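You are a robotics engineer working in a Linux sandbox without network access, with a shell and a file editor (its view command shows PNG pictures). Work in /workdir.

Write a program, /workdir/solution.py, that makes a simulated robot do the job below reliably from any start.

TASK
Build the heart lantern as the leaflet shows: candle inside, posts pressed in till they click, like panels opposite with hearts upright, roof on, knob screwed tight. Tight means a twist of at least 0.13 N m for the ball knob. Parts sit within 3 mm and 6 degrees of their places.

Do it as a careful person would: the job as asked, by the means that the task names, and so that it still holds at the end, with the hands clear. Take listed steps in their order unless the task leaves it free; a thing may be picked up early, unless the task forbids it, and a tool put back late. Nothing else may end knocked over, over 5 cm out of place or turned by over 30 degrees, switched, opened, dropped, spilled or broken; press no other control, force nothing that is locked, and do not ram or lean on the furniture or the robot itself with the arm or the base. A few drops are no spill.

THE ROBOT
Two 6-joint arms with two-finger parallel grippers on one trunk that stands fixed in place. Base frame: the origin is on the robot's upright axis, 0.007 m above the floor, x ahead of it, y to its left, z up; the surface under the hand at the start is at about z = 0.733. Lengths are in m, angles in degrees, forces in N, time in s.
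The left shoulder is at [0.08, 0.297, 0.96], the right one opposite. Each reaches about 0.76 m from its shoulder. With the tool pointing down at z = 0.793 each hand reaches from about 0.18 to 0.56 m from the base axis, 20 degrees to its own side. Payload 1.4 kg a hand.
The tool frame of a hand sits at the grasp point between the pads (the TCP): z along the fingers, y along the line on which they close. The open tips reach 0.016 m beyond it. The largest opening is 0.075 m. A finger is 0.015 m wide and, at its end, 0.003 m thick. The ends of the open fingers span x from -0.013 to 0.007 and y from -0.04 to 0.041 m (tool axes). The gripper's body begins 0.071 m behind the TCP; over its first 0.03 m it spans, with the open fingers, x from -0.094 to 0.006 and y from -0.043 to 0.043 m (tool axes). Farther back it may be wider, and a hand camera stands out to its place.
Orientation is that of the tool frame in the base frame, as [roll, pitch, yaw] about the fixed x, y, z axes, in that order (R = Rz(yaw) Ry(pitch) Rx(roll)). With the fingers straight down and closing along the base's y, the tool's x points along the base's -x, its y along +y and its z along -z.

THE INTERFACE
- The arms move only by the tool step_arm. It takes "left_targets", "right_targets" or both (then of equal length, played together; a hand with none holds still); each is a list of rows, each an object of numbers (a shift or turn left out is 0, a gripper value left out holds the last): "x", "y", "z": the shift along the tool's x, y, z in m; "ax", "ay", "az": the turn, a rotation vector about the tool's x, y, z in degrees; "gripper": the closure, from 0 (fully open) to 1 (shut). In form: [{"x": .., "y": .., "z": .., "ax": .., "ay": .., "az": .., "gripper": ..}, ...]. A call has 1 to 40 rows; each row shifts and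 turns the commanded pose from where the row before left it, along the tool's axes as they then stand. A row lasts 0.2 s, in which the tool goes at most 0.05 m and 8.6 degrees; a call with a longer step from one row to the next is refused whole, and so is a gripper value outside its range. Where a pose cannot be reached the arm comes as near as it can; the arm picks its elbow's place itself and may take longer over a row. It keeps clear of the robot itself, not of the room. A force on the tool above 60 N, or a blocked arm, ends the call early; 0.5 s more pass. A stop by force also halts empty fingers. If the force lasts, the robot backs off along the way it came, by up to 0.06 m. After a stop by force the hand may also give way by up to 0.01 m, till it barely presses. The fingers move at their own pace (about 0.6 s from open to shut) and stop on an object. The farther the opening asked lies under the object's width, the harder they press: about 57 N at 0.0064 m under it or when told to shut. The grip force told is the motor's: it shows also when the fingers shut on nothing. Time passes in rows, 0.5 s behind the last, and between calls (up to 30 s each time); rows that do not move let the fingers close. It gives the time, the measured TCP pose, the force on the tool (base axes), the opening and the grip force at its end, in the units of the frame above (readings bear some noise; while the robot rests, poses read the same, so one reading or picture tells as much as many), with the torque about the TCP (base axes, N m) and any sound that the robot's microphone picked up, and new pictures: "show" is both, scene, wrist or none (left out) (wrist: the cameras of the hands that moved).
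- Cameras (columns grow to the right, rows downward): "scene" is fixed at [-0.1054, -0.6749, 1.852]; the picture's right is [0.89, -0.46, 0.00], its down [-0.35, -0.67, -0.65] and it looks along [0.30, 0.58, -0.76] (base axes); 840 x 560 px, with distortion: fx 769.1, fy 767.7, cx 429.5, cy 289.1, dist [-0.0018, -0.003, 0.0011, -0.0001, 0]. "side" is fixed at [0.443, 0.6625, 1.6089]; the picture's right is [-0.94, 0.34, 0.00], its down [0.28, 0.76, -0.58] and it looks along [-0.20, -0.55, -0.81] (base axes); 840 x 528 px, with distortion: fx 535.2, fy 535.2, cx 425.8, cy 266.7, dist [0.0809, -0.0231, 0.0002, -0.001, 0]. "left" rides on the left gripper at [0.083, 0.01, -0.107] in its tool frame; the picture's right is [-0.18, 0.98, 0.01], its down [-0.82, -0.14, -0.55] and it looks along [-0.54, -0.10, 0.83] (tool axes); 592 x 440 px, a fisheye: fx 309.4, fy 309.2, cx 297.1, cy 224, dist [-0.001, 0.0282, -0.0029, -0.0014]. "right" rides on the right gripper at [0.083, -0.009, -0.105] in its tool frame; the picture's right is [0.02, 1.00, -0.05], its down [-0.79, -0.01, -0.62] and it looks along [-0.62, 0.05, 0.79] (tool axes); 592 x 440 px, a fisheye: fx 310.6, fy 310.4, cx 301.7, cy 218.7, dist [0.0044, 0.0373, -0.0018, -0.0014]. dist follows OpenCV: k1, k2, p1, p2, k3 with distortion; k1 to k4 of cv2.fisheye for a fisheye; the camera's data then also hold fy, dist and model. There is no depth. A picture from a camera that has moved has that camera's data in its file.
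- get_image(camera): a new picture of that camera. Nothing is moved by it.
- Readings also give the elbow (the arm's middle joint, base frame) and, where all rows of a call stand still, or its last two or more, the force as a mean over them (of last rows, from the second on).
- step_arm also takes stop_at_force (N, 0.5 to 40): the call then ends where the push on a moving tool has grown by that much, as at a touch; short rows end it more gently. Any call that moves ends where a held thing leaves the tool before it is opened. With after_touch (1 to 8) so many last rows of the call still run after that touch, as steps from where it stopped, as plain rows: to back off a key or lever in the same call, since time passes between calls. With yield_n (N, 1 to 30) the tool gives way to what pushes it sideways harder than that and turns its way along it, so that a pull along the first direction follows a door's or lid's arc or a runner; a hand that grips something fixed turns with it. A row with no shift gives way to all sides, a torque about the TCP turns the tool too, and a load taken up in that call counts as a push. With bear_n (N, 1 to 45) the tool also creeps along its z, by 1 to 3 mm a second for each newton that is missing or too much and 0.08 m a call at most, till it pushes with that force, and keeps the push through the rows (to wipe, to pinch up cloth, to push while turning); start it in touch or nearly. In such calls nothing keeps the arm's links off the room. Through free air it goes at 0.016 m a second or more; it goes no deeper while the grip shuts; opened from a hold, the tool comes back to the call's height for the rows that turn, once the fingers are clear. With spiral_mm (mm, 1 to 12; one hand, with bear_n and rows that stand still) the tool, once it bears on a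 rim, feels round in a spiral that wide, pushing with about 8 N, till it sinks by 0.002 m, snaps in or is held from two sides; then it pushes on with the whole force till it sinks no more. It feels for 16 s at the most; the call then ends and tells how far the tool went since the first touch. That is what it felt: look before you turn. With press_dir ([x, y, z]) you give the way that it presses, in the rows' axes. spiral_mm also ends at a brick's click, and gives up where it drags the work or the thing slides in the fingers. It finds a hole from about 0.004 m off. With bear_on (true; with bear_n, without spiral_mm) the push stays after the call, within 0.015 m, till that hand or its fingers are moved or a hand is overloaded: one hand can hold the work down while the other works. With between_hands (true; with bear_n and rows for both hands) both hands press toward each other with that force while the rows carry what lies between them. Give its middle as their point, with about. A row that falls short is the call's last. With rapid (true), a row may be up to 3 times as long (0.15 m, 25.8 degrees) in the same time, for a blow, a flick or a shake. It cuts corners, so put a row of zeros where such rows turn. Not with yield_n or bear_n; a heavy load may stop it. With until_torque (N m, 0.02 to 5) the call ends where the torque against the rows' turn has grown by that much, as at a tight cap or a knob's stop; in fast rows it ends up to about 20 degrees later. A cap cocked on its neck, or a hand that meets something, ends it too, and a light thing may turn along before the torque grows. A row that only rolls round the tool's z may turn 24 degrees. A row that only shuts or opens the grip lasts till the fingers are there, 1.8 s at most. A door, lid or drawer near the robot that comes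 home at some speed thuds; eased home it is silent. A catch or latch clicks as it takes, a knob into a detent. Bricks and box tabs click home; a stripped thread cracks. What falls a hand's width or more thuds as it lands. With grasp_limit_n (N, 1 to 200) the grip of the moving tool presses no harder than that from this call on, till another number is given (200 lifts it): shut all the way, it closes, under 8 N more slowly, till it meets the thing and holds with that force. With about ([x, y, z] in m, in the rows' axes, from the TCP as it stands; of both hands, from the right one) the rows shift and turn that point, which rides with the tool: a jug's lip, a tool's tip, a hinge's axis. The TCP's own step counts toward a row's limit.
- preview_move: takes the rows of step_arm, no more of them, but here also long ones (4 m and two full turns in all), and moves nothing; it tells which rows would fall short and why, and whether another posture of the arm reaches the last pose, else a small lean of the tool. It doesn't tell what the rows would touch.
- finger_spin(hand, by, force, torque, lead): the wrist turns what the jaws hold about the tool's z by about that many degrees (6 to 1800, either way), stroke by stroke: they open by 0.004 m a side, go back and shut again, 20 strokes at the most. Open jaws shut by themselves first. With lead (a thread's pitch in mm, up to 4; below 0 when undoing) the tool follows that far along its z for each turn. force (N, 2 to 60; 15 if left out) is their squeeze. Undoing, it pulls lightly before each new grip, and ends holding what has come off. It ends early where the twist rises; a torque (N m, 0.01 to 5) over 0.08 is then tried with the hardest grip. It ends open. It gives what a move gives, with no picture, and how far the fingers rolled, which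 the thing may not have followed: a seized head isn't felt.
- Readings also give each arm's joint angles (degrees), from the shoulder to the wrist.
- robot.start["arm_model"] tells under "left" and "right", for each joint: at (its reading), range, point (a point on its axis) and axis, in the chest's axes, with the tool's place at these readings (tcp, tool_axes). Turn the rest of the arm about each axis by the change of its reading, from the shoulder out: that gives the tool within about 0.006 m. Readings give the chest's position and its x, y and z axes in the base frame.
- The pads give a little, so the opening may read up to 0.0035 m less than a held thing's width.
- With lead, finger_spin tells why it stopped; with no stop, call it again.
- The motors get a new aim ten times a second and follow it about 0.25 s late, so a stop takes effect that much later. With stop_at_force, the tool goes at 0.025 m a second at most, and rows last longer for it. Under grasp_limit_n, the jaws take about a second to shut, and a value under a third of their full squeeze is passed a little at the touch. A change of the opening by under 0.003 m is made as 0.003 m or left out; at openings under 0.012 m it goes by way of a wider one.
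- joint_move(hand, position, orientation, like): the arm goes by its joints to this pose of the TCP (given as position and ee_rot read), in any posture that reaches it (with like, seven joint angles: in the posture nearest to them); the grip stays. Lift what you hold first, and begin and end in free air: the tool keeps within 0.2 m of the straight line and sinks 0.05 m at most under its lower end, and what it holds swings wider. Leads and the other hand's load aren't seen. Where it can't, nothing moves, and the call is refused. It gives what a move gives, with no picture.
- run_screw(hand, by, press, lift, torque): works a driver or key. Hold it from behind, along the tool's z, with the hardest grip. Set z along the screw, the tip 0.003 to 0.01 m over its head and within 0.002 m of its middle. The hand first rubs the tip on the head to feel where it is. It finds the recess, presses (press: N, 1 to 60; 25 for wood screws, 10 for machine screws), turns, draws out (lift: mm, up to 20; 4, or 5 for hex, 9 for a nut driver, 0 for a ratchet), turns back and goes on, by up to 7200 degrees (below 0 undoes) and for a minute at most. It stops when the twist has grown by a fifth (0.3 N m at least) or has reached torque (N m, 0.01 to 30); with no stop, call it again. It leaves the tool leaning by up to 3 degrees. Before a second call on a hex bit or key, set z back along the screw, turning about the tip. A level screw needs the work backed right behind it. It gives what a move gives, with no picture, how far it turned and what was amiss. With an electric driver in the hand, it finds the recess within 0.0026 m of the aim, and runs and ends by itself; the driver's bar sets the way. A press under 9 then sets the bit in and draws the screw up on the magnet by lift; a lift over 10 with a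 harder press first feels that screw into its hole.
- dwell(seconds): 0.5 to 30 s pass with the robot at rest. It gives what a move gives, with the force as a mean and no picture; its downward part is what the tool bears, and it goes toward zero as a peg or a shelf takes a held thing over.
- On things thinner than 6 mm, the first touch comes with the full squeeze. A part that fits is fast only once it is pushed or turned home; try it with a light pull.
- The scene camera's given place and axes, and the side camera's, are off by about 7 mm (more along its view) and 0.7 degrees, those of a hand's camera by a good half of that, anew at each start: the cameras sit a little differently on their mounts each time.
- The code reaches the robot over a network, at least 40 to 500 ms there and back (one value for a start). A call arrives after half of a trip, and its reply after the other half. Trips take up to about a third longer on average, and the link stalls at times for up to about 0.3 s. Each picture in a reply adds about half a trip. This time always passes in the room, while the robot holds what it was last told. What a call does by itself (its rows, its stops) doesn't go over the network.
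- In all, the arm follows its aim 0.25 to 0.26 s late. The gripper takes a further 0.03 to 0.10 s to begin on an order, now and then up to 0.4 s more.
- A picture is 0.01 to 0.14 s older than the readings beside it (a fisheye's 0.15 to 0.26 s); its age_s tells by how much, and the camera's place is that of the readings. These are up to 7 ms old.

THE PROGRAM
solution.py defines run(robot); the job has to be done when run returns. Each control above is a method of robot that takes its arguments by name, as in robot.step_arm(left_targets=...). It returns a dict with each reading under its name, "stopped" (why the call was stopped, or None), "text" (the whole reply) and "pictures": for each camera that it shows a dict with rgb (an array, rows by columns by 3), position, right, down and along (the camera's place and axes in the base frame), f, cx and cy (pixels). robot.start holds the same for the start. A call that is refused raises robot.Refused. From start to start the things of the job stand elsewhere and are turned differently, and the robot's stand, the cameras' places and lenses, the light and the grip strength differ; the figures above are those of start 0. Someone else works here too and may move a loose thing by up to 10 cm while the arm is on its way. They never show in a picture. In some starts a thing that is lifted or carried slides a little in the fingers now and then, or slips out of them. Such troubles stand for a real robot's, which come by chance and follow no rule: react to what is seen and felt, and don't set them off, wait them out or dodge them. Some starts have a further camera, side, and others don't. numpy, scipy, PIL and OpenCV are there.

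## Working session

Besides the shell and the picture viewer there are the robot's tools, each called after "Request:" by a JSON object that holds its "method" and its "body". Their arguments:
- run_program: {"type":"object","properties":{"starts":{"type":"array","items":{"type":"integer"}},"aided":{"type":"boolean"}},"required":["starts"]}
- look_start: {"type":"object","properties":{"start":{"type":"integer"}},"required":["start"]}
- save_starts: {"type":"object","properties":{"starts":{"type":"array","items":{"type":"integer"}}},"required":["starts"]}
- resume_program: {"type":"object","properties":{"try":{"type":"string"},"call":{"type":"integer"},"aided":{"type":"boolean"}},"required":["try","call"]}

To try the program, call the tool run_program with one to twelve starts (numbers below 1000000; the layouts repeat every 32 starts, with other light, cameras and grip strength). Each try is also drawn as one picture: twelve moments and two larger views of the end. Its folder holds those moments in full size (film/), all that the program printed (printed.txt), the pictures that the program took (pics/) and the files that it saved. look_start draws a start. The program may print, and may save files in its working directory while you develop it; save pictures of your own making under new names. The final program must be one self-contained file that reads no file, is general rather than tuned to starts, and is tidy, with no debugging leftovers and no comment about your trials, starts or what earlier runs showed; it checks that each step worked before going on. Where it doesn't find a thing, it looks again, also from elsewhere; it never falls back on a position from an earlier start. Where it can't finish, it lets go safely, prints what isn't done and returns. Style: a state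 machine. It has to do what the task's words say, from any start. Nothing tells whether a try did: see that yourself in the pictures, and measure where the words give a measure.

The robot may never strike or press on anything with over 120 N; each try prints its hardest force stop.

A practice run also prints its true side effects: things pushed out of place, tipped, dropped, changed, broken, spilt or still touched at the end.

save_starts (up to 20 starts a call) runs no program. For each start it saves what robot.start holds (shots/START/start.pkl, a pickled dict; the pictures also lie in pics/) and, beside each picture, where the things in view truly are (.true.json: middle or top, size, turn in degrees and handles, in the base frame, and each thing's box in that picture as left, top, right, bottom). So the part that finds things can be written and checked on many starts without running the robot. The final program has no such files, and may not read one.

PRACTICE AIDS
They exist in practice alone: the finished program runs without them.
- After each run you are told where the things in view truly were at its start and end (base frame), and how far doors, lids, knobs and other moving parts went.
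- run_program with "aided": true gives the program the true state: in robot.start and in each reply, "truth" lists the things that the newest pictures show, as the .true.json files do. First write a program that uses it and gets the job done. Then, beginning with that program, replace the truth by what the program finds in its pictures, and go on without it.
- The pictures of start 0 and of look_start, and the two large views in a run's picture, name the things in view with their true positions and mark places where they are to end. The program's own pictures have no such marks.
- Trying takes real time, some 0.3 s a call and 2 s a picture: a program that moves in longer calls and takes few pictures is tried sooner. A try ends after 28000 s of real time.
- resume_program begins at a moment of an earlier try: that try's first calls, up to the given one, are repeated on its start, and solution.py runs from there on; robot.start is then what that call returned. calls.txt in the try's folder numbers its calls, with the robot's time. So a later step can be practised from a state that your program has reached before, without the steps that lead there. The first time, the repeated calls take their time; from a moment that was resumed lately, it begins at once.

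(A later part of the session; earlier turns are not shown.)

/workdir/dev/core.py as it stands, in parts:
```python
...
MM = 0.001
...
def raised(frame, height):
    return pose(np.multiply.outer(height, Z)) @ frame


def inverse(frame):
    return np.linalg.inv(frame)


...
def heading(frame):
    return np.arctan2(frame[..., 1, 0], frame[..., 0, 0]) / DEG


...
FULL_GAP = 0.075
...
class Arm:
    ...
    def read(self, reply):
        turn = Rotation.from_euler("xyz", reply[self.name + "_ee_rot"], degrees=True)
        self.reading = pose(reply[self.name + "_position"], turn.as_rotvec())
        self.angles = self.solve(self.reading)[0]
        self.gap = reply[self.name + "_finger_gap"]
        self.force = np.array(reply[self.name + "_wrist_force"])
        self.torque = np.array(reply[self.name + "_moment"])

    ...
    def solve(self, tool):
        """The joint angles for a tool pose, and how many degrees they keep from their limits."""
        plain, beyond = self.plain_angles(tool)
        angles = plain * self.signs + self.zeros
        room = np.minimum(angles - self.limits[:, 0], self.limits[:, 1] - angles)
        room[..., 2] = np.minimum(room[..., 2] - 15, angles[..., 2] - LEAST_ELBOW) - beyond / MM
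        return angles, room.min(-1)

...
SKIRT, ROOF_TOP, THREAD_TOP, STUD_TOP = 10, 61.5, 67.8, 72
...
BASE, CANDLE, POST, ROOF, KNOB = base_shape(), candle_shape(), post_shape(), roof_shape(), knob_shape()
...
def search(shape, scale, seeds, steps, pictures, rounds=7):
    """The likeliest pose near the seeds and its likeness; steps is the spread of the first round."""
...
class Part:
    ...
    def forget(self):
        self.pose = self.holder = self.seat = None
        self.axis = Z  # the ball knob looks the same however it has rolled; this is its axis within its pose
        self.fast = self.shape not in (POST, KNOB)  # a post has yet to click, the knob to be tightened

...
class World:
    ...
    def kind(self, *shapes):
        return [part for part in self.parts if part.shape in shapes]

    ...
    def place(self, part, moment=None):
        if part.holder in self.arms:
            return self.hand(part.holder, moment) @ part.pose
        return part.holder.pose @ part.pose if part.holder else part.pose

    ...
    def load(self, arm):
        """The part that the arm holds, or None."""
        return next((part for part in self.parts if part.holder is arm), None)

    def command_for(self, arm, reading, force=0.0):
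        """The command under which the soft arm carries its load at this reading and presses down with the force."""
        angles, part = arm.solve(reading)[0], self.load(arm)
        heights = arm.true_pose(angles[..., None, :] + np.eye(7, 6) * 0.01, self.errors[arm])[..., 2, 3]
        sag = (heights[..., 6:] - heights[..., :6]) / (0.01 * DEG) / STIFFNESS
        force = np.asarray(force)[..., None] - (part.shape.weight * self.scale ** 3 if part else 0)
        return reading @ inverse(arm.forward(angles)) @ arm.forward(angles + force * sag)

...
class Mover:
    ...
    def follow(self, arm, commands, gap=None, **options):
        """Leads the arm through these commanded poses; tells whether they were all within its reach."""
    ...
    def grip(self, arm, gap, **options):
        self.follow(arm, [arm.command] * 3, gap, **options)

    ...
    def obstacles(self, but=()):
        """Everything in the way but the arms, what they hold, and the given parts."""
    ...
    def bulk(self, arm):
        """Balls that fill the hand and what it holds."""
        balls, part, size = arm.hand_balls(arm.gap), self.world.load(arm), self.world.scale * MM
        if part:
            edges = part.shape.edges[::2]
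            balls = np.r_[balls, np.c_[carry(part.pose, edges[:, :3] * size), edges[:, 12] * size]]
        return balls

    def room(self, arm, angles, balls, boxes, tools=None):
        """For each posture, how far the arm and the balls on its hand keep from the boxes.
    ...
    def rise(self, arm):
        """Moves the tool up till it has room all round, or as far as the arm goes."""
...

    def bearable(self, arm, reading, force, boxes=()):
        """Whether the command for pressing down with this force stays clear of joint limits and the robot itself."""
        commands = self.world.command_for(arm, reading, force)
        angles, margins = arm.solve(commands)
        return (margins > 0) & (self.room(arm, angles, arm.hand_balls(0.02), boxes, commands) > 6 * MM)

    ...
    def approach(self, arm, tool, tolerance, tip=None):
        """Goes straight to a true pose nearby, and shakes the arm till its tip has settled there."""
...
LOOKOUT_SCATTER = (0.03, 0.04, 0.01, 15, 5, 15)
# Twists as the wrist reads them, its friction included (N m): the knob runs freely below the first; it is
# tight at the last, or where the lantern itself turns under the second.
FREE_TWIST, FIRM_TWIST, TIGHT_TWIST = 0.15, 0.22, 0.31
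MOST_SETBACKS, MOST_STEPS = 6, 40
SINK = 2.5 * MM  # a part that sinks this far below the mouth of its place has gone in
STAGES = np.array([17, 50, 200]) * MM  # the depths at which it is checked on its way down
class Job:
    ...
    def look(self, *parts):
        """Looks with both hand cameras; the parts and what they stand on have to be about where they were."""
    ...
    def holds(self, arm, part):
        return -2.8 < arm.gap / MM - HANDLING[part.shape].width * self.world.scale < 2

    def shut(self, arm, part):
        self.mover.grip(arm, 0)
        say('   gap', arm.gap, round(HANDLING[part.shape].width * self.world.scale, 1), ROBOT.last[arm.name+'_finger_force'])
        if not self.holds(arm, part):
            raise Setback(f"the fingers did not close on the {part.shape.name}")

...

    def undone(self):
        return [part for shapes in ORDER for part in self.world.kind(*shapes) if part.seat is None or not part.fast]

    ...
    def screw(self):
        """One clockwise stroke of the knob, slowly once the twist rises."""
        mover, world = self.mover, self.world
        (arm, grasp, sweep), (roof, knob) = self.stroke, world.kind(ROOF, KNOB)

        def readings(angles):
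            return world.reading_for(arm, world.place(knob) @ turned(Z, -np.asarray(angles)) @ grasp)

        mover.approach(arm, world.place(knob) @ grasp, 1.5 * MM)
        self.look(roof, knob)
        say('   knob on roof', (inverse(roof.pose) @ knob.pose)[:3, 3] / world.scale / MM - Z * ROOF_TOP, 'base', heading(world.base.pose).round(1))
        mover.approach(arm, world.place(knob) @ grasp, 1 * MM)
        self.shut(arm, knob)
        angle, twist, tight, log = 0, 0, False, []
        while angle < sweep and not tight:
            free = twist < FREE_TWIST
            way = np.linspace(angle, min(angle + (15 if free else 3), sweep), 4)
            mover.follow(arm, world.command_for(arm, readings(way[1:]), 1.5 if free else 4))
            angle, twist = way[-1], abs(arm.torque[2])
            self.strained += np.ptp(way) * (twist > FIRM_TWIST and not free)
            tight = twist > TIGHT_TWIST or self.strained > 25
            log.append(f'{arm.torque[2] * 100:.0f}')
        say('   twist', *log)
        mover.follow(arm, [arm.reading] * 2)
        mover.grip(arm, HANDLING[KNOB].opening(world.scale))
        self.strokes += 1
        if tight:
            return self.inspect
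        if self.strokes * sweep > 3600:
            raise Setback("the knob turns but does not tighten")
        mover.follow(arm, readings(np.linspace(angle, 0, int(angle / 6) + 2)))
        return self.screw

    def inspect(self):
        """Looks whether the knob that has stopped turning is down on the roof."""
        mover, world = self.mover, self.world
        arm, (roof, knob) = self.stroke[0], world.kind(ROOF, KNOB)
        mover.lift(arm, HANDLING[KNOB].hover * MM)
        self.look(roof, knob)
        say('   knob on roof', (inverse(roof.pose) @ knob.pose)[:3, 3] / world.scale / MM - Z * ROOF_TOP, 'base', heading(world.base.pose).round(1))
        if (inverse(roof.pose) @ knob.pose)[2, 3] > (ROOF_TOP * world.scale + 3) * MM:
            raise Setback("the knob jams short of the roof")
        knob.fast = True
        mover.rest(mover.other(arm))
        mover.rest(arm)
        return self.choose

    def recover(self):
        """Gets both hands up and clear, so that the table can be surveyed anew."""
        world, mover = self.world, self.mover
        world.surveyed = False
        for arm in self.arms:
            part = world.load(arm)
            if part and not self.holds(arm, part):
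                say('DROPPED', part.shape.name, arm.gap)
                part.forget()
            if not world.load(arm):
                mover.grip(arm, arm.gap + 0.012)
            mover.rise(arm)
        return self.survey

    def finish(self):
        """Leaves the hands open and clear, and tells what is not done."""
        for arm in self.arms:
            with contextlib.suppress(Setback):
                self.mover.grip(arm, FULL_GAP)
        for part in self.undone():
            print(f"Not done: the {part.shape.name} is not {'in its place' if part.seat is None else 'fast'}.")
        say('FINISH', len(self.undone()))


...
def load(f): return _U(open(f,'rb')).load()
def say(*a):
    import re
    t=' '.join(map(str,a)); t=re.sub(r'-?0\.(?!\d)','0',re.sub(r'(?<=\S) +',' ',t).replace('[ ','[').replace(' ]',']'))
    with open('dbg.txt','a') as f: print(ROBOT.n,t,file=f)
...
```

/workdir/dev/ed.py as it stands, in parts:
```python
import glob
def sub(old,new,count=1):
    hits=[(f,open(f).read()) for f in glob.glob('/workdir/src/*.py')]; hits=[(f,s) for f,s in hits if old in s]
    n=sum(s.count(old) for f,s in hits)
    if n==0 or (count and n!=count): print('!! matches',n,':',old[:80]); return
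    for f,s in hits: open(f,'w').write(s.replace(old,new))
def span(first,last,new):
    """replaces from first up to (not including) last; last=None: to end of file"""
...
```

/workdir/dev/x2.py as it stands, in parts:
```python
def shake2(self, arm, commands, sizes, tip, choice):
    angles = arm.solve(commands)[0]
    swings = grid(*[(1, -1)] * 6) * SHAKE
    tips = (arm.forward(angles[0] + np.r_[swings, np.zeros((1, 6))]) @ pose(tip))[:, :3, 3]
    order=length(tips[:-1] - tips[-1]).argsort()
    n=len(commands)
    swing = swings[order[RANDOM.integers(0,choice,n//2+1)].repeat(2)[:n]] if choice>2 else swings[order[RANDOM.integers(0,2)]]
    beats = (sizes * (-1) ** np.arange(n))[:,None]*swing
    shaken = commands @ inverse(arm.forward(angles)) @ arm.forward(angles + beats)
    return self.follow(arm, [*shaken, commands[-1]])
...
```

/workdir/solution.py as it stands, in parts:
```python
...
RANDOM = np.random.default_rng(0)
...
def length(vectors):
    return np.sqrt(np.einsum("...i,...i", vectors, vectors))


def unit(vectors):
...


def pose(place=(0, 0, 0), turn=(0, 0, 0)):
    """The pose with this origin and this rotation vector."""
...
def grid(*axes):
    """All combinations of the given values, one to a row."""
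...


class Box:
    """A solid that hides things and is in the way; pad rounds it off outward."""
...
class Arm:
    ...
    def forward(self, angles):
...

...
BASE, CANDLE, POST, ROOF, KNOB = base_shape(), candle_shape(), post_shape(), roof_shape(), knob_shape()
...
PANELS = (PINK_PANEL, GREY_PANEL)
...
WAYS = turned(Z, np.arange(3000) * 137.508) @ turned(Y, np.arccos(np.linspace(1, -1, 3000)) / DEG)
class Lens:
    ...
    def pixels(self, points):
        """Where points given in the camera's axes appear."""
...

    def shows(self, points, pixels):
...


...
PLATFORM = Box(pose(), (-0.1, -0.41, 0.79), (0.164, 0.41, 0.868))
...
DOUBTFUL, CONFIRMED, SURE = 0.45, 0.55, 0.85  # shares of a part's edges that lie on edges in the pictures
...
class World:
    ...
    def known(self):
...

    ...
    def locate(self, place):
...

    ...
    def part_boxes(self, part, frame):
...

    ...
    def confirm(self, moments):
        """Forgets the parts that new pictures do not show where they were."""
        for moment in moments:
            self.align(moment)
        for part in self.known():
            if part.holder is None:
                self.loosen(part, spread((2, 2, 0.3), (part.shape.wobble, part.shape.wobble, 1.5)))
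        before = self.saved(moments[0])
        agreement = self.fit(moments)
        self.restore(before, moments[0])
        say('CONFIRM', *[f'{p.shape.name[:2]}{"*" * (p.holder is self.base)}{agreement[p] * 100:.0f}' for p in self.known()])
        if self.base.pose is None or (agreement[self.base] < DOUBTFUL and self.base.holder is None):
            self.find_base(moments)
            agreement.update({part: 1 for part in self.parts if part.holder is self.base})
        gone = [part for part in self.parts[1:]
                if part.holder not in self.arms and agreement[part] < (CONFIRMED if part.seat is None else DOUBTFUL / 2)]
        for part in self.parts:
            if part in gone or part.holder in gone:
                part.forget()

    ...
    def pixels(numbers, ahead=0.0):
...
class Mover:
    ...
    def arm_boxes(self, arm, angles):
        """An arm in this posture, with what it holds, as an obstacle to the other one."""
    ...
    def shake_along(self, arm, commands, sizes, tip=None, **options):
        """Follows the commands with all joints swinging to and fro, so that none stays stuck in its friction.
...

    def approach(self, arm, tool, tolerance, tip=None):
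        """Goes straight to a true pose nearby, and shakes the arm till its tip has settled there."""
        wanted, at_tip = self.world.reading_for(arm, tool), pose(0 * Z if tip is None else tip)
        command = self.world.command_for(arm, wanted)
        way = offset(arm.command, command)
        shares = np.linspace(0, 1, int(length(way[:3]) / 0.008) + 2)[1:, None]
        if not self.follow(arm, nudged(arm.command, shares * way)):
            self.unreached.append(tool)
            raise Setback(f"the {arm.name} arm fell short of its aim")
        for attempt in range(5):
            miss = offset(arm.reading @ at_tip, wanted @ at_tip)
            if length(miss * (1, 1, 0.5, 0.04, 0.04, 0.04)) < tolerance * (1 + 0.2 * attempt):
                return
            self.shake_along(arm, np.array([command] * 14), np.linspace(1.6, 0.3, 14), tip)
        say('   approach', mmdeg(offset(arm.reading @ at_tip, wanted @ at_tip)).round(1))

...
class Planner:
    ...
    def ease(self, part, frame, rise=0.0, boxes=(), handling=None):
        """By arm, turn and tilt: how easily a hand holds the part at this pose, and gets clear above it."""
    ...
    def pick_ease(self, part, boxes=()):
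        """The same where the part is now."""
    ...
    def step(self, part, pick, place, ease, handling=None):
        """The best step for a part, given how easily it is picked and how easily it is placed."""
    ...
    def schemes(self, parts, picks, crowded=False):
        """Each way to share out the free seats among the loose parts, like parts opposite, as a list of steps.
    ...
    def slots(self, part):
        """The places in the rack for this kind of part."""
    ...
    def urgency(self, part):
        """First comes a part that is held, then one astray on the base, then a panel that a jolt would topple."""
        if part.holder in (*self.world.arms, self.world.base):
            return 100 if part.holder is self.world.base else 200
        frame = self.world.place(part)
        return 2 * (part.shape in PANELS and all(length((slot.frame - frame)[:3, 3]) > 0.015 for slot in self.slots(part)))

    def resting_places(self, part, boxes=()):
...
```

```bash
cd /workdir && cat > /tmp/e.py <<'EOF'
from ed import *
sub('''        self.look(roof, knob)
        say('   knob on roof', (inverse(roof.pose) @ knob.pose)[:3, 3] / world.scale / MM - Z * ROOF_TOP, 'base', heading(world.base.pose).round(1))
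        mover.approach(arm, world.place(knob) @ grasp, 1 * MM)
        self.shut(arm, knob)
        angle, twist, tight, log = 0, 0, False, []
        while angle < sweep and not tight:
            free = twist < FREE_TWIST
            way = np.linspace(angle, min(angle + (15 if free else 3), sweep), 4)
            mover.follow(arm, world.command_for(arm, readings(way[1:]), 1.5 if free else 4))
            angle, twist = way[-1], abs(arm.torque[2])
            self.strained += np.ptp(way) * (twist > FIRM_TWIST and not free)
            tight = twist > TIGHT_TWIST or self.strained > 25
            log.append(f'{arm.torque[2] * 100:.0f}')
        say('   twist', *log)
''','''        self.look(roof, knob)
        say('   knob on roof', (inverse(roof.pose) @ knob.pose)[:3, 3] / world.scale / MM - Z * ROOF_TOP, 'base', heading(world.base.pose).round(1))
        mover.approach(arm, world.place(knob) @ grasp, 1 * MM)
        self.shut(arm, knob)
        free_pace = (15, 1.5) if self.knob_gap() > 2 * MM else (6, 4)
        angle, twist, tight = 0, 0, False
        say_twist()
        while angle < sweep and not tight:
            free = twist < FREE_TWIST
            stride, force = free_pace if free else (3, 5)
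            way = np.linspace(angle, min(angle + stride, sweep), 4)
            mover.follow(arm, world.command_for(arm, readings(way[1:]), force))
            angle, twist = way[-1], abs(arm.torque[2])
            self.strained += np.ptp(way) * (twist > FIRM_TWIST and not free)
            tight = twist > TIGHT_TWIST or self.strained > STRAINED_TURN
            say_twist(arm.torque[2])
        say('   twist', *TWISTS)
''')
sub('''        """One clockwise stroke of the knob, slowly once the twist rises."""''','''        """One clockwise stroke of the knob. Near the end it goes in short strides and holds the lantern down."""''')
sub('''        if (inverse(roof.pose) @ knob.pose)[2, 3] > (ROOF_TOP * world.scale + 3) * MM:''','''        if self.knob_gap() > 3 * MM:''')
sub('''    def undone(self):''','''    def knob_gap(self):
        roof, knob = self.world.kind(ROOF, KNOB)
        return (inverse(roof.pose) @ knob.pose)[2, 3] - ROOF_TOP * self.world.scale * MM

    def undone(self):''')
sub('''# Twists as the wrist reads them, its friction included (N m): the knob runs freely below the first; it is
# tight at the last, or where the lantern itself turns under the second.
FREE_TWIST, FIRM_TWIST, TIGHT_TWIST = 0.15, 0.22, 0.31
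MOST_SETBACKS, MOST_STEPS = 6, 40''','''# Twists as the wrist reads them, its friction included (N m): the knob runs freely below the first; it is
# tight at the last, or when it has taken more than the second over STRAINED_TURN degrees.
FREE_TWIST, FIRM_TWIST, TIGHT_TWIST = 0.15, 0.22, 0.31
STRAINED_TURN = 25
MOST_SETBACKS, MOST_STEPS = 10, 40''')
sub('''        """Leaves the hands open and clear, and tells what is not done."""
        for arm in self.arms:
            with contextlib.suppress(Setback):
                self.mover.grip(arm, FULL_GAP)
''','''        """Leaves the hands empty and clear, and tells what is not done."""
        for arm, stage in itertools.product(self.arms, (self.mover.sink, self.mover.let_go, self.mover.rest)):
            with contextlib.suppress(Setback):
                stage(arm)
''')
sub('''    def bearable(self, arm, reading, force, boxes=()):''','''    def sink(self, arm):
        """Moves what the arm holds, if anything, straight down till it is about to touch."""
        readings = raised(arm.reading, -np.arange(0, 0.4, 3 * MM))
        angles, margins = arm.solve(readings)
        free = (margins > 0) & (self.room(arm, angles, self.bulk(arm), self.obstacles()) > 0)
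        if self.world.load(arm):
            self.follow(arm, self.world.command_for(arm, readings[:np.cumprod(free).sum() + 1]))

    def let_go(self, arm):
        """Opens the fingers a little more and takes the hand up."""
        self.grip(arm, arm.gap + 0.012)
        if self.world.load(arm):
            self.world.load(arm).forget()
        self.rise(arm)

    def bearable(self, arm, reading, force, boxes=()):''')
sub('''            if part and not self.holds(arm, part):
                say('DROPPED', part.shape.name, arm.gap)
                part.forget()
            if not world.load(arm):
                mover.grip(arm, arm.gap + 0.012)
            mover.rise(arm)
''','''            if part and self.holds(arm, part):
                mover.rise(arm)
            else:
                part and say('DROPPED', part.shape.name, arm.gap)
                mover.let_go(arm)
''')
EOF
PYTHONPATH=dev python3 /tmp/e.py
cat >> dev/hook.py <<'EOF'
TWISTS=[]
def say_twist(v=None):
    TWISTS.clear() if v is None else TWISTS.append(f'{v*100:.0f}')
EOF
cat > build.py <<'EOF'
import glob,sys,re,ast
s='\n\n'.join(open(f).read() for f in sorted(glob.glob('/workdir/src/*.py')))
open('/workdir/dev/core.py','w').write(s+"\n"+open('/workdir/dev/hook.py').read())
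if sys.argv[1:]==['clean']:
    dbg=re.compile(r'^\s*((.* and )?say(_twist)?\(|part\.score = |self\.hits = |picture\.aligned = |self\.force = )')
    s=''.join(l for l in s.splitlines(True) if not dbg.match(l))
    ast.parse(s); assert not re.search(r'\bsay|mmdeg|ROBOT\b|\.score\b|\.hits\b|TWISTS',s)
    open('/workdir/solution.py','w').write(s)
elif sys.argv[1:]!=['core']: open('/workdir/solution.py','w').write(s+"\n"+open('/workdir/dev/hook.py').read()+''.join('\n'+open(f).read() for f in sys.argv[1:]))
EOF
python3 build.py clean && wc solution.py && cat > dev/lint.py <<'EOF'
import ast,re,builtins,collections,symtable
src=open('/workdir/solution.py').read(); t=ast.parse(src)
names=collections.Counter(re.findall(r'[A-Za-z_]\w*',re.sub(r'""".*?"""|#.*?\n','\n',src,flags=re.S)))
print('once:',[n.name for n in ast.walk(t) if isinstance(n,(ast.FunctionDef,ast.ClassDef)) and names[n.name]==1])
glob=set()
for n in t.body:
    for m in ast.walk(n) if isinstance(n,ast.Assign) else ():
        if isinstance(m,ast.Name) and isinstance(m.ctx,ast.Store): glob.add(m.id)
print('unused globals:',[g for g in glob if names[g]==1])
st={m.attr for m in ast.walk(t) if isinstance(m,ast.Attribute) and isinstance(m.ctx,ast.Store)}
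ld={m.attr for m in ast.walk(t) if isinstance(m,ast.Attribute) and isinstance(m.ctx,ast.Load)}
print('attrs never read:',st-ld)
for f in ast.walk(t):
    if isinstance(f,ast.FunctionDef):
        S={m.id for m in ast.walk(f) if isinstance(m,ast.Name) and isinstance(m.ctx,ast.Store)}|{a.arg for a in f.args.args}|({f.args.kwarg.arg} if f.args.kwarg else set())
        L={m.id for m in ast.walk(f) if isinstance(m,ast.Name) and isinstance(m.ctx,ast.Load)}
        if S-L-{'_'}: print('unused in',f.name,S-L-{'_'})
top=symtable.symtable(src,'s','exec'); G={s.get_name() for s in top.get_symbols() if s.is_assigned() or s.is_imported() or s.is_namespace()}
def walk(tb):
    for s in tb.get_symbols():
        if s.is_global() and s.is_referenced() and s.get_name() not in G and not hasattr(builtins,s.get_name()): print('UNDEFINED',tb.get_name(),s.get_name())
    for c in tb.get_children(): walk(c)
walk(top)
print('long:',[(i+1,len(l)) for i,l in enumerate(src.split('\n')) if len(l)>120])
EOF
python3 dev/lint.py; grep -n "options" solution.py
```

```text
1176:    def follow(self, arm, commands, gap=None, **options):
1191:            reply = self.call("step_arm", **{arm.name + "_targets": rows[first:first + 40]}, **options)
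1208:    def grip(self, arm, gap, **options):
1209:        self.follow(arm, [arm.command] * 3, gap, **options)
1350:    def shake_along(self, arm, commands, sizes, tip=None, **options):
1361:        return self.follow(arm, [*shaken, commands[-1]], **options)
1772:        world, options = self.world, []
1779:            options += [(total + step.merit - late.merit + self.urgency(step.part)
1781:        best = max(options, key=lambda option: option[0])[1]
2182:np.set_printoptions(precision=2,suppress=True,linewidth=200)Traceback (most recent call last):
  File "/workdir/build.py", line 7, in <module>
    ast.parse(s); assert not re.search(r'\bsay|mmdeg|ROBOT\b|\.score\b|\.hits\b|TWISTS',s)
                         ^^^^^^^^^^^^^^^^^^^^^^^^^^^^^^^^^^^^^^^^^^^^^^^^^^^^^^^^^^^^^^^^^
AssertionError
python3.13: can't open file '/workdir/dev/lint.py': [Errno 2] No such file or directory
```

```bash
cd /workdir && python3 - <<'EOF'
import json,glob,collections
c=collections.Counter(); ex=None
for f in glob.glob('shots/*/pics/*scene.true.json')+glob.glob('shots/*/*scene.true.json'):
    d=json.load(open(f))
    for t in (d if isinstance(d,list) else d.get('things',[])):
        if 'panel' in t['name'] and 'rack' not in t['name']:
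            ex=t; c[tuple(sorted(t.keys()))]+=1
print(c); print(ex)
EOF
```

```text
Counter({('box', 'centre', 'foot_top_z', 'name', 'size', 'tilt', 'yaw'): 207, ('centre', 'foot_top_z', 'name', 'size', 'tilt', 'yaw'): 1})
{'name': 'lantern panel', 'centre': [0.476, 0.151, 0.823], 'size': [0.086, 0.004, 0.115], 'yaw': 95.0, 'tilt': 0, 'foot_top_z': [0.766, 0.881], 'box': [411, 331, 421, 420]}
```

```bash
cd /workdir && python3 - <<'EOF'
import json,glob,collections
c=collections.Counter(); ex=None
for f in glob.glob('shots/*/pics/*scene.true.json')+glob.glob('shots/*/*scene.true.json'):
    d=json.load(open(f))
    for t in (d if isinstance(d,list) else d.get('things',[])):
        c[t['name'],t.get('tilt')]+=1
print(sorted(c.items(),key=str))
EOF
cat src/*.py | grep -nE 'mmdeg|ROBOT\b|\.score\b|\.hits\b|TWISTS|\bsay' | grep -vE '^[0-9]+:\s*((.* and )?say(_twist)?\(|part\.score = |self\.hits = |picture\.aligned = )'
```

```text
[(('ball knob', 0), 43), (('ball knob', 10), 1), (('ball knob', 103), 1), (('ball knob', 126), 2), (('ball knob', 144), 1), (('ball knob', 180), 1), (('ball knob', 44), 1), (('ball knob', 79), 2), (('flameless candle', 0), 52), (('lantern base', 0), 52), (('lantern leaflet', 0), 18), (('lantern panel', 0), 207), (('lantern panel', 3), 1), (('lantern post', 0), 208), (('lantern project board', 0), 46), (('lantern roof', 0), 49), (('lantern roof', 5), 3), (('panel rack', 0), 52), (('pink t-shirt', None), 13), (('post rack', 0), 43)]
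28:    """A step did not work; the text says what was seen or felt."""
```

```bash
cd /workdir && sed -i "s/r'\\\\bsay|mmdeg/r'\\\\bsay[(_]|mmdeg/" build.py && sed -i 's/, \*\*options)/)/' src/60_motion.py && python3 build.py clean && wc solution.py; cat > dev/lint.py <<'EOF'
import ast,re,builtins,collections,symtable
src=open('/workdir/solution.py').read(); t=ast.parse(src)
names=collections.Counter(re.findall(r'[A-Za-z_]\w*',re.sub(r'""".*?"""|#.*?\n','\n',src,flags=re.S)))
print('once:',[n.name for n in ast.walk(t) if isinstance(n,(ast.FunctionDef,ast.ClassDef)) and names[n.name]==1])
glob=set()
for n in t.body:
    for m in ast.walk(n) if isinstance(n,ast.Assign) else ():
        if isinstance(m,ast.Name) and isinstance(m.ctx,ast.Store): glob.add(m.id)
print('unused globals:',[g for g in glob if names[g]==1])
st={m.attr for m in ast.walk(t) if isinstance(m,ast.Attribute) and isinstance(m.ctx,ast.Store)}
ld={m.attr for m in ast.walk(t) if isinstance(m,ast.Attribute) and isinstance(m.ctx,ast.Load)}
print('attrs never read:',st-ld)
for f in ast.walk(t):
    if isinstance(f,ast.FunctionDef):
        S={m.id for m in ast.walk(f) if isinstance(m,ast.Name) and isinstance(m.ctx,ast.Store)}|{a.arg for a in f.args.args}|({f.args.kwarg.arg} if f.args.kwarg else set())
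        L={m.id for m in ast.walk(f) if isinstance(m,ast.Name) and isinstance(m.ctx,ast.Load)}
        if S-L-{'_'}: print('unused in',f.name,S-L-{'_'})
top=symtable.symtable(src,'s','exec'); G={s.get_name() for s in top.get_symbols() if s.is_assigned() or s.is_imported() or s.is_namespace()}
def walk(tb):
    for s in tb.get_symbols():
        if s.is_global() and s.is_referenced() and s.get_name() not in G and not hasattr(builtins,s.get_name()): print('UNDEFINED',tb.get_name(),s.get_name())
    for c in tb.get_children(): walk(c)
walk(top)
print('long:',[(i+1,len(l)) for i,l in enumerate(src.split('\n')) if len(l)>120])
EOF
python3 dev/lint.py; awk 'length>120' solution.py
```

```text
  2163  13820 113679 solution.py
once: ['run']
unused globals: []
attrs never read: set()
long: [(154, 121), (661, 125), (676, 125), (864, 125), (871, 121), (882, 122), (914, 128), (1011, 121), (1029, 124), (1359, 121), (1398, 124), (1407, 123), (1500, 122), (1579, 121), (1633, 124), (1649, 124), (1656, 126), (1688, 123), (1771, 124)]
BODY = np.r_[grid((-84, -57, -31, -4), (-33, -11, 11, 33), (-76,), (13,)), grid((-44,), (0,), (-102, -136, -170), (32,)),
    """For each of WAYS from the knob's middle: how clearly the picture shows its dark hole there, or else that it is not."""
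TORSO = [Box(PLATFORM.frame, -PLATFORM.half, PLATFORM.half, pad=2 * MM), Box(pose(), (-0.11, -0.06, 0.8), (0.02, 0.06, 1.7)),
        free = np.split(free & lens.shows(points, lens.pixels(points)), np.cumsum([len(part.shape.edges) for part in parts]))
        """Tries each arm's joints a little off their readings, till its picture roughly fits the things on the table."""
                plays = np.r_[plays, np.resize(plays, (150, 6)) + RANDOM.standard_normal((150, 6)) * 0.35 * 0.65 ** count]
                yield part, rates, misses, weights, chain, (np.abs(misses) < 0.6 + 0.2 * MM * length(slopes)) & (contrast > 2.5)
                if part.holder not in self.arms and agreement[part] < (CONFIRMED if part.seat is None else DOUBTFUL / 2)]
        seeds = np.concatenate([raised(self.locate(place), np.arange(0, place.depth + 6 * MM, 3 * MM)) for place in places])
        tips = (arm.forward(angles[0] + np.r_[swings, np.zeros((1, 6))]) @ pose(0 * Z if tip is None else tip))[:, :3, 3]
        sights = unit(RANDOM.uniform((-0.45, -0.5, 1), (0.45, -0.15, 1), (count, 3))) * RANDOM.uniform(0.2, 0.5, (count, 1))
        boxes = self.obstacles() + [box for posture in (other.angles, *postures) for box in self.arm_boxes(other, posture)]
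        self.hover, self.clear = handling.hover * MM, (handling.clear + handling.depth * (part.holder is world.base)) * MM
                    ease[alive] -= 0.015 * handling.push * ~self.mover.bearable(arm, tools[alive], share * handling.push)
        boxes = [*boxes] + [world.part_boxes(other, world.place(other))[0] for other in world.known() if other not in parts]
            merit = max(sum(step.merit for step in scheme) for scheme in self.schemes(parts, picks, crowded=POST in shapes))
        """A step that takes the empty base to where it is much easier to build on, or None. The knob may have to give way."""
        return 2 * (part.shape in PANELS and all(length((slot.frame - frame)[:3, 3]) > 0.015 for slot in self.slots(part)))
            late_picks = {part: picks[part] if part.holder is world.base else self.pick_ease(part, boxes) for part in picks}
```

```bash
cd /workdir && cat > /tmp/e.py <<'EOF'
from ed import *
sub('''BODY = np.r_[grid((-84, -57, -31, -4), (-33, -11, 11, 33), (-76,), (13,)), grid((-44,), (0,), (-102, -136, -170), (32,)),
             grid((-80,), (-7, 7), (-93,), (15,))]''','''BODY = np.r_[grid((-84, -57, -31, -4), (-33, -11, 11, 33), (-76,), (13,)),
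             grid((-44,), (0,), (-102, -136, -170), (32,)), grid((-80,), (-7, 7), (-93,), (15,))]''')
sub('''"""For each of WAYS from the knob's middle: how clearly the picture shows its dark hole there, or else that it is not."""''',
    '''"""For each of WAYS: how clearly the picture shows the knob's dark hole there (below 0: shows none there)."""''')
sub('''TORSO = [Box(PLATFORM.frame, -PLATFORM.half, PLATFORM.half, pad=2 * MM), Box(pose(), (-0.11, -0.06, 0.8), (0.02, 0.06, 1.7)),
''','''TORSO = [Box(PLATFORM.frame, -PLATFORM.half, PLATFORM.half, pad=2 * MM),
         Box(pose(), (-0.11, -0.06, 0.8), (0.02, 0.06, 1.7)),
''')
sub('''        free = np.split(free & lens.shows(points, lens.pixels(points)), np.cumsum([len(part.shape.edges) for part in parts]))
''','''        free &= lens.shows(points, lens.pixels(points))
        free = np.split(free, np.cumsum([len(part.shape.edges) for part in parts]))
''')
sub('''"""Tries each arm's joints a little off their readings, till its picture roughly fits the things on the table."""''',
    '''"""Tries each arm's joints a little off their readings, till its picture roughly fits what is on the table."""''')
sub('''                plays = np.r_[plays, np.resize(plays, (150, 6)) + RANDOM.standard_normal((150, 6)) * 0.35 * 0.65 ** count]
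''','''                jitter = RANDOM.standard_normal((150, 6)) * 0.35 * 0.65 ** count
                plays = np.r_[plays, np.resize(plays, (150, 6)) + jitter]
''')
sub('''                yield part, rates, misses, weights, chain, (np.abs(misses) < 0.6 + 0.2 * MM * length(slopes)) & (contrast > 2.5)
''','''                agree = (np.abs(misses) < 0.6 + 0.2 * MM * length(slopes)) & (contrast > 2.5)
                yield part, rates, misses, weights, chain, agree
''')
sub('''        gone = [part for part in self.parts[1:]
                if part.holder not in self.arms and agreement[part] < (CONFIRMED if part.seat is None else DOUBTFUL / 2)]
''','''        gone = [part for part in self.parts[1:] if part.holder not in self.arms
                and agreement[part] < (CONFIRMED if part.seat is None else DOUBTFUL / 2)]
''')
sub('''        seeds = np.concatenate([raised(self.locate(place), np.arange(0, place.depth + 6 * MM, 3 * MM)) for place in places])
''','''        seeds = np.concatenate([raised(self.locate(place), np.arange(0, place.depth + 6 * MM, 3 * MM))
                                for place in places])
''')
sub('''        tips = (arm.forward(angles[0] + np.r_[swings, np.zeros((1, 6))]) @ pose(0 * Z if tip is None else tip))[:, :3, 3]
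''','''        tips = (arm.forward(angles[0] + np.r_[swings, np.zeros((1, 6))]) @ pose(tip))[:, :3, 3]
''')
sub('def shake_along(self, arm, commands, sizes, tip=None):','def shake_along(self, arm, commands, sizes, tip=(0, 0, 0)):')
sub('def approach(self, arm, tool, tolerance, tip=None):','def approach(self, arm, tool, tolerance, tip=(0, 0, 0)):')
sub('pose(0 * Z if tip is None else tip)','pose(tip)')
sub('''        sights = unit(RANDOM.uniform((-0.45, -0.5, 1), (0.45, -0.15, 1), (count, 3))) * RANDOM.uniform(0.2, 0.5, (count, 1))
''','''        sights = (unit(RANDOM.uniform((-0.45, -0.5, 1), (0.45, -0.15, 1), (count, 3)))
                  * RANDOM.uniform(0.2, 0.5, (count, 1)))
''')
sub('''        boxes = self.obstacles() + [box for posture in (other.angles, *postures) for box in self.arm_boxes(other, posture)]
''','''        boxes = self.obstacles() + [box for posture in (other.angles, *postures)
                                    for box in self.arm_boxes(other, posture)]
''')
sub('''        self.hover, self.clear = handling.hover * MM, (handling.clear + handling.depth * (part.holder is world.base)) * MM
''','''        self.hover = handling.hover * MM
        self.clear = (handling.clear + handling.depth * (part.holder is world.base)) * MM
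''')
sub('''                    ease[alive] -= 0.015 * handling.push * ~self.mover.bearable(arm, tools[alive], share * handling.push)
''','''                    bearable = self.mover.bearable(arm, tools[alive], share * handling.push)
                    ease[alive] -= 0.015 * handling.push * ~bearable
''')
sub('''        boxes = [*boxes] + [world.part_boxes(other, world.place(other))[0] for other in world.known() if other not in parts]
''','''        boxes = [*boxes] + [world.part_boxes(other, world.place(other))[0]
                            for other in world.known() if other not in parts]
''')
sub('''            merit = max(sum(step.merit for step in scheme) for scheme in self.schemes(parts, picks, crowded=POST in shapes))
''','''            schemes = self.schemes(parts, picks, crowded=POST in shapes)
            merit = max(sum(step.merit for step in scheme) for scheme in schemes)
''')
sub('''"""A step that takes the empty base to where it is much easier to build on, or None. The knob may have to give way."""''',
    '''"""A step that takes the empty base to where it is much easier to build on, or None. The knob may give way."""''')
sub('''        frame = self.world.place(part)
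        return 2 * (part.shape in PANELS and all(length((slot.frame - frame)[:3, 3]) > 0.015 for slot in self.slots(part)))
''','''        slotted = any(length((slot.frame - self.world.place(part))[:3, 3]) <= 0.015 for slot in self.slots(part))
        return 2 * (part.shape in PANELS and not slotted)
''')
sub('''            late_picks = {part: picks[part] if part.holder is world.base else self.pick_ease(part, boxes) for part in picks}
''','''            late_picks = {part: picks[part] if part.holder is world.base else self.pick_ease(part, boxes)
                          for part in picks}
''')
EOF
PYTHONPATH=dev python3 /tmp/e.py; python3 build.py clean && python3 dev/lint.py && python3 -c "import solution" && cp solution.py v/clean_1.py
```

```text
once: ['run']
unused globals: []
attrs never read: set()
long: []
```

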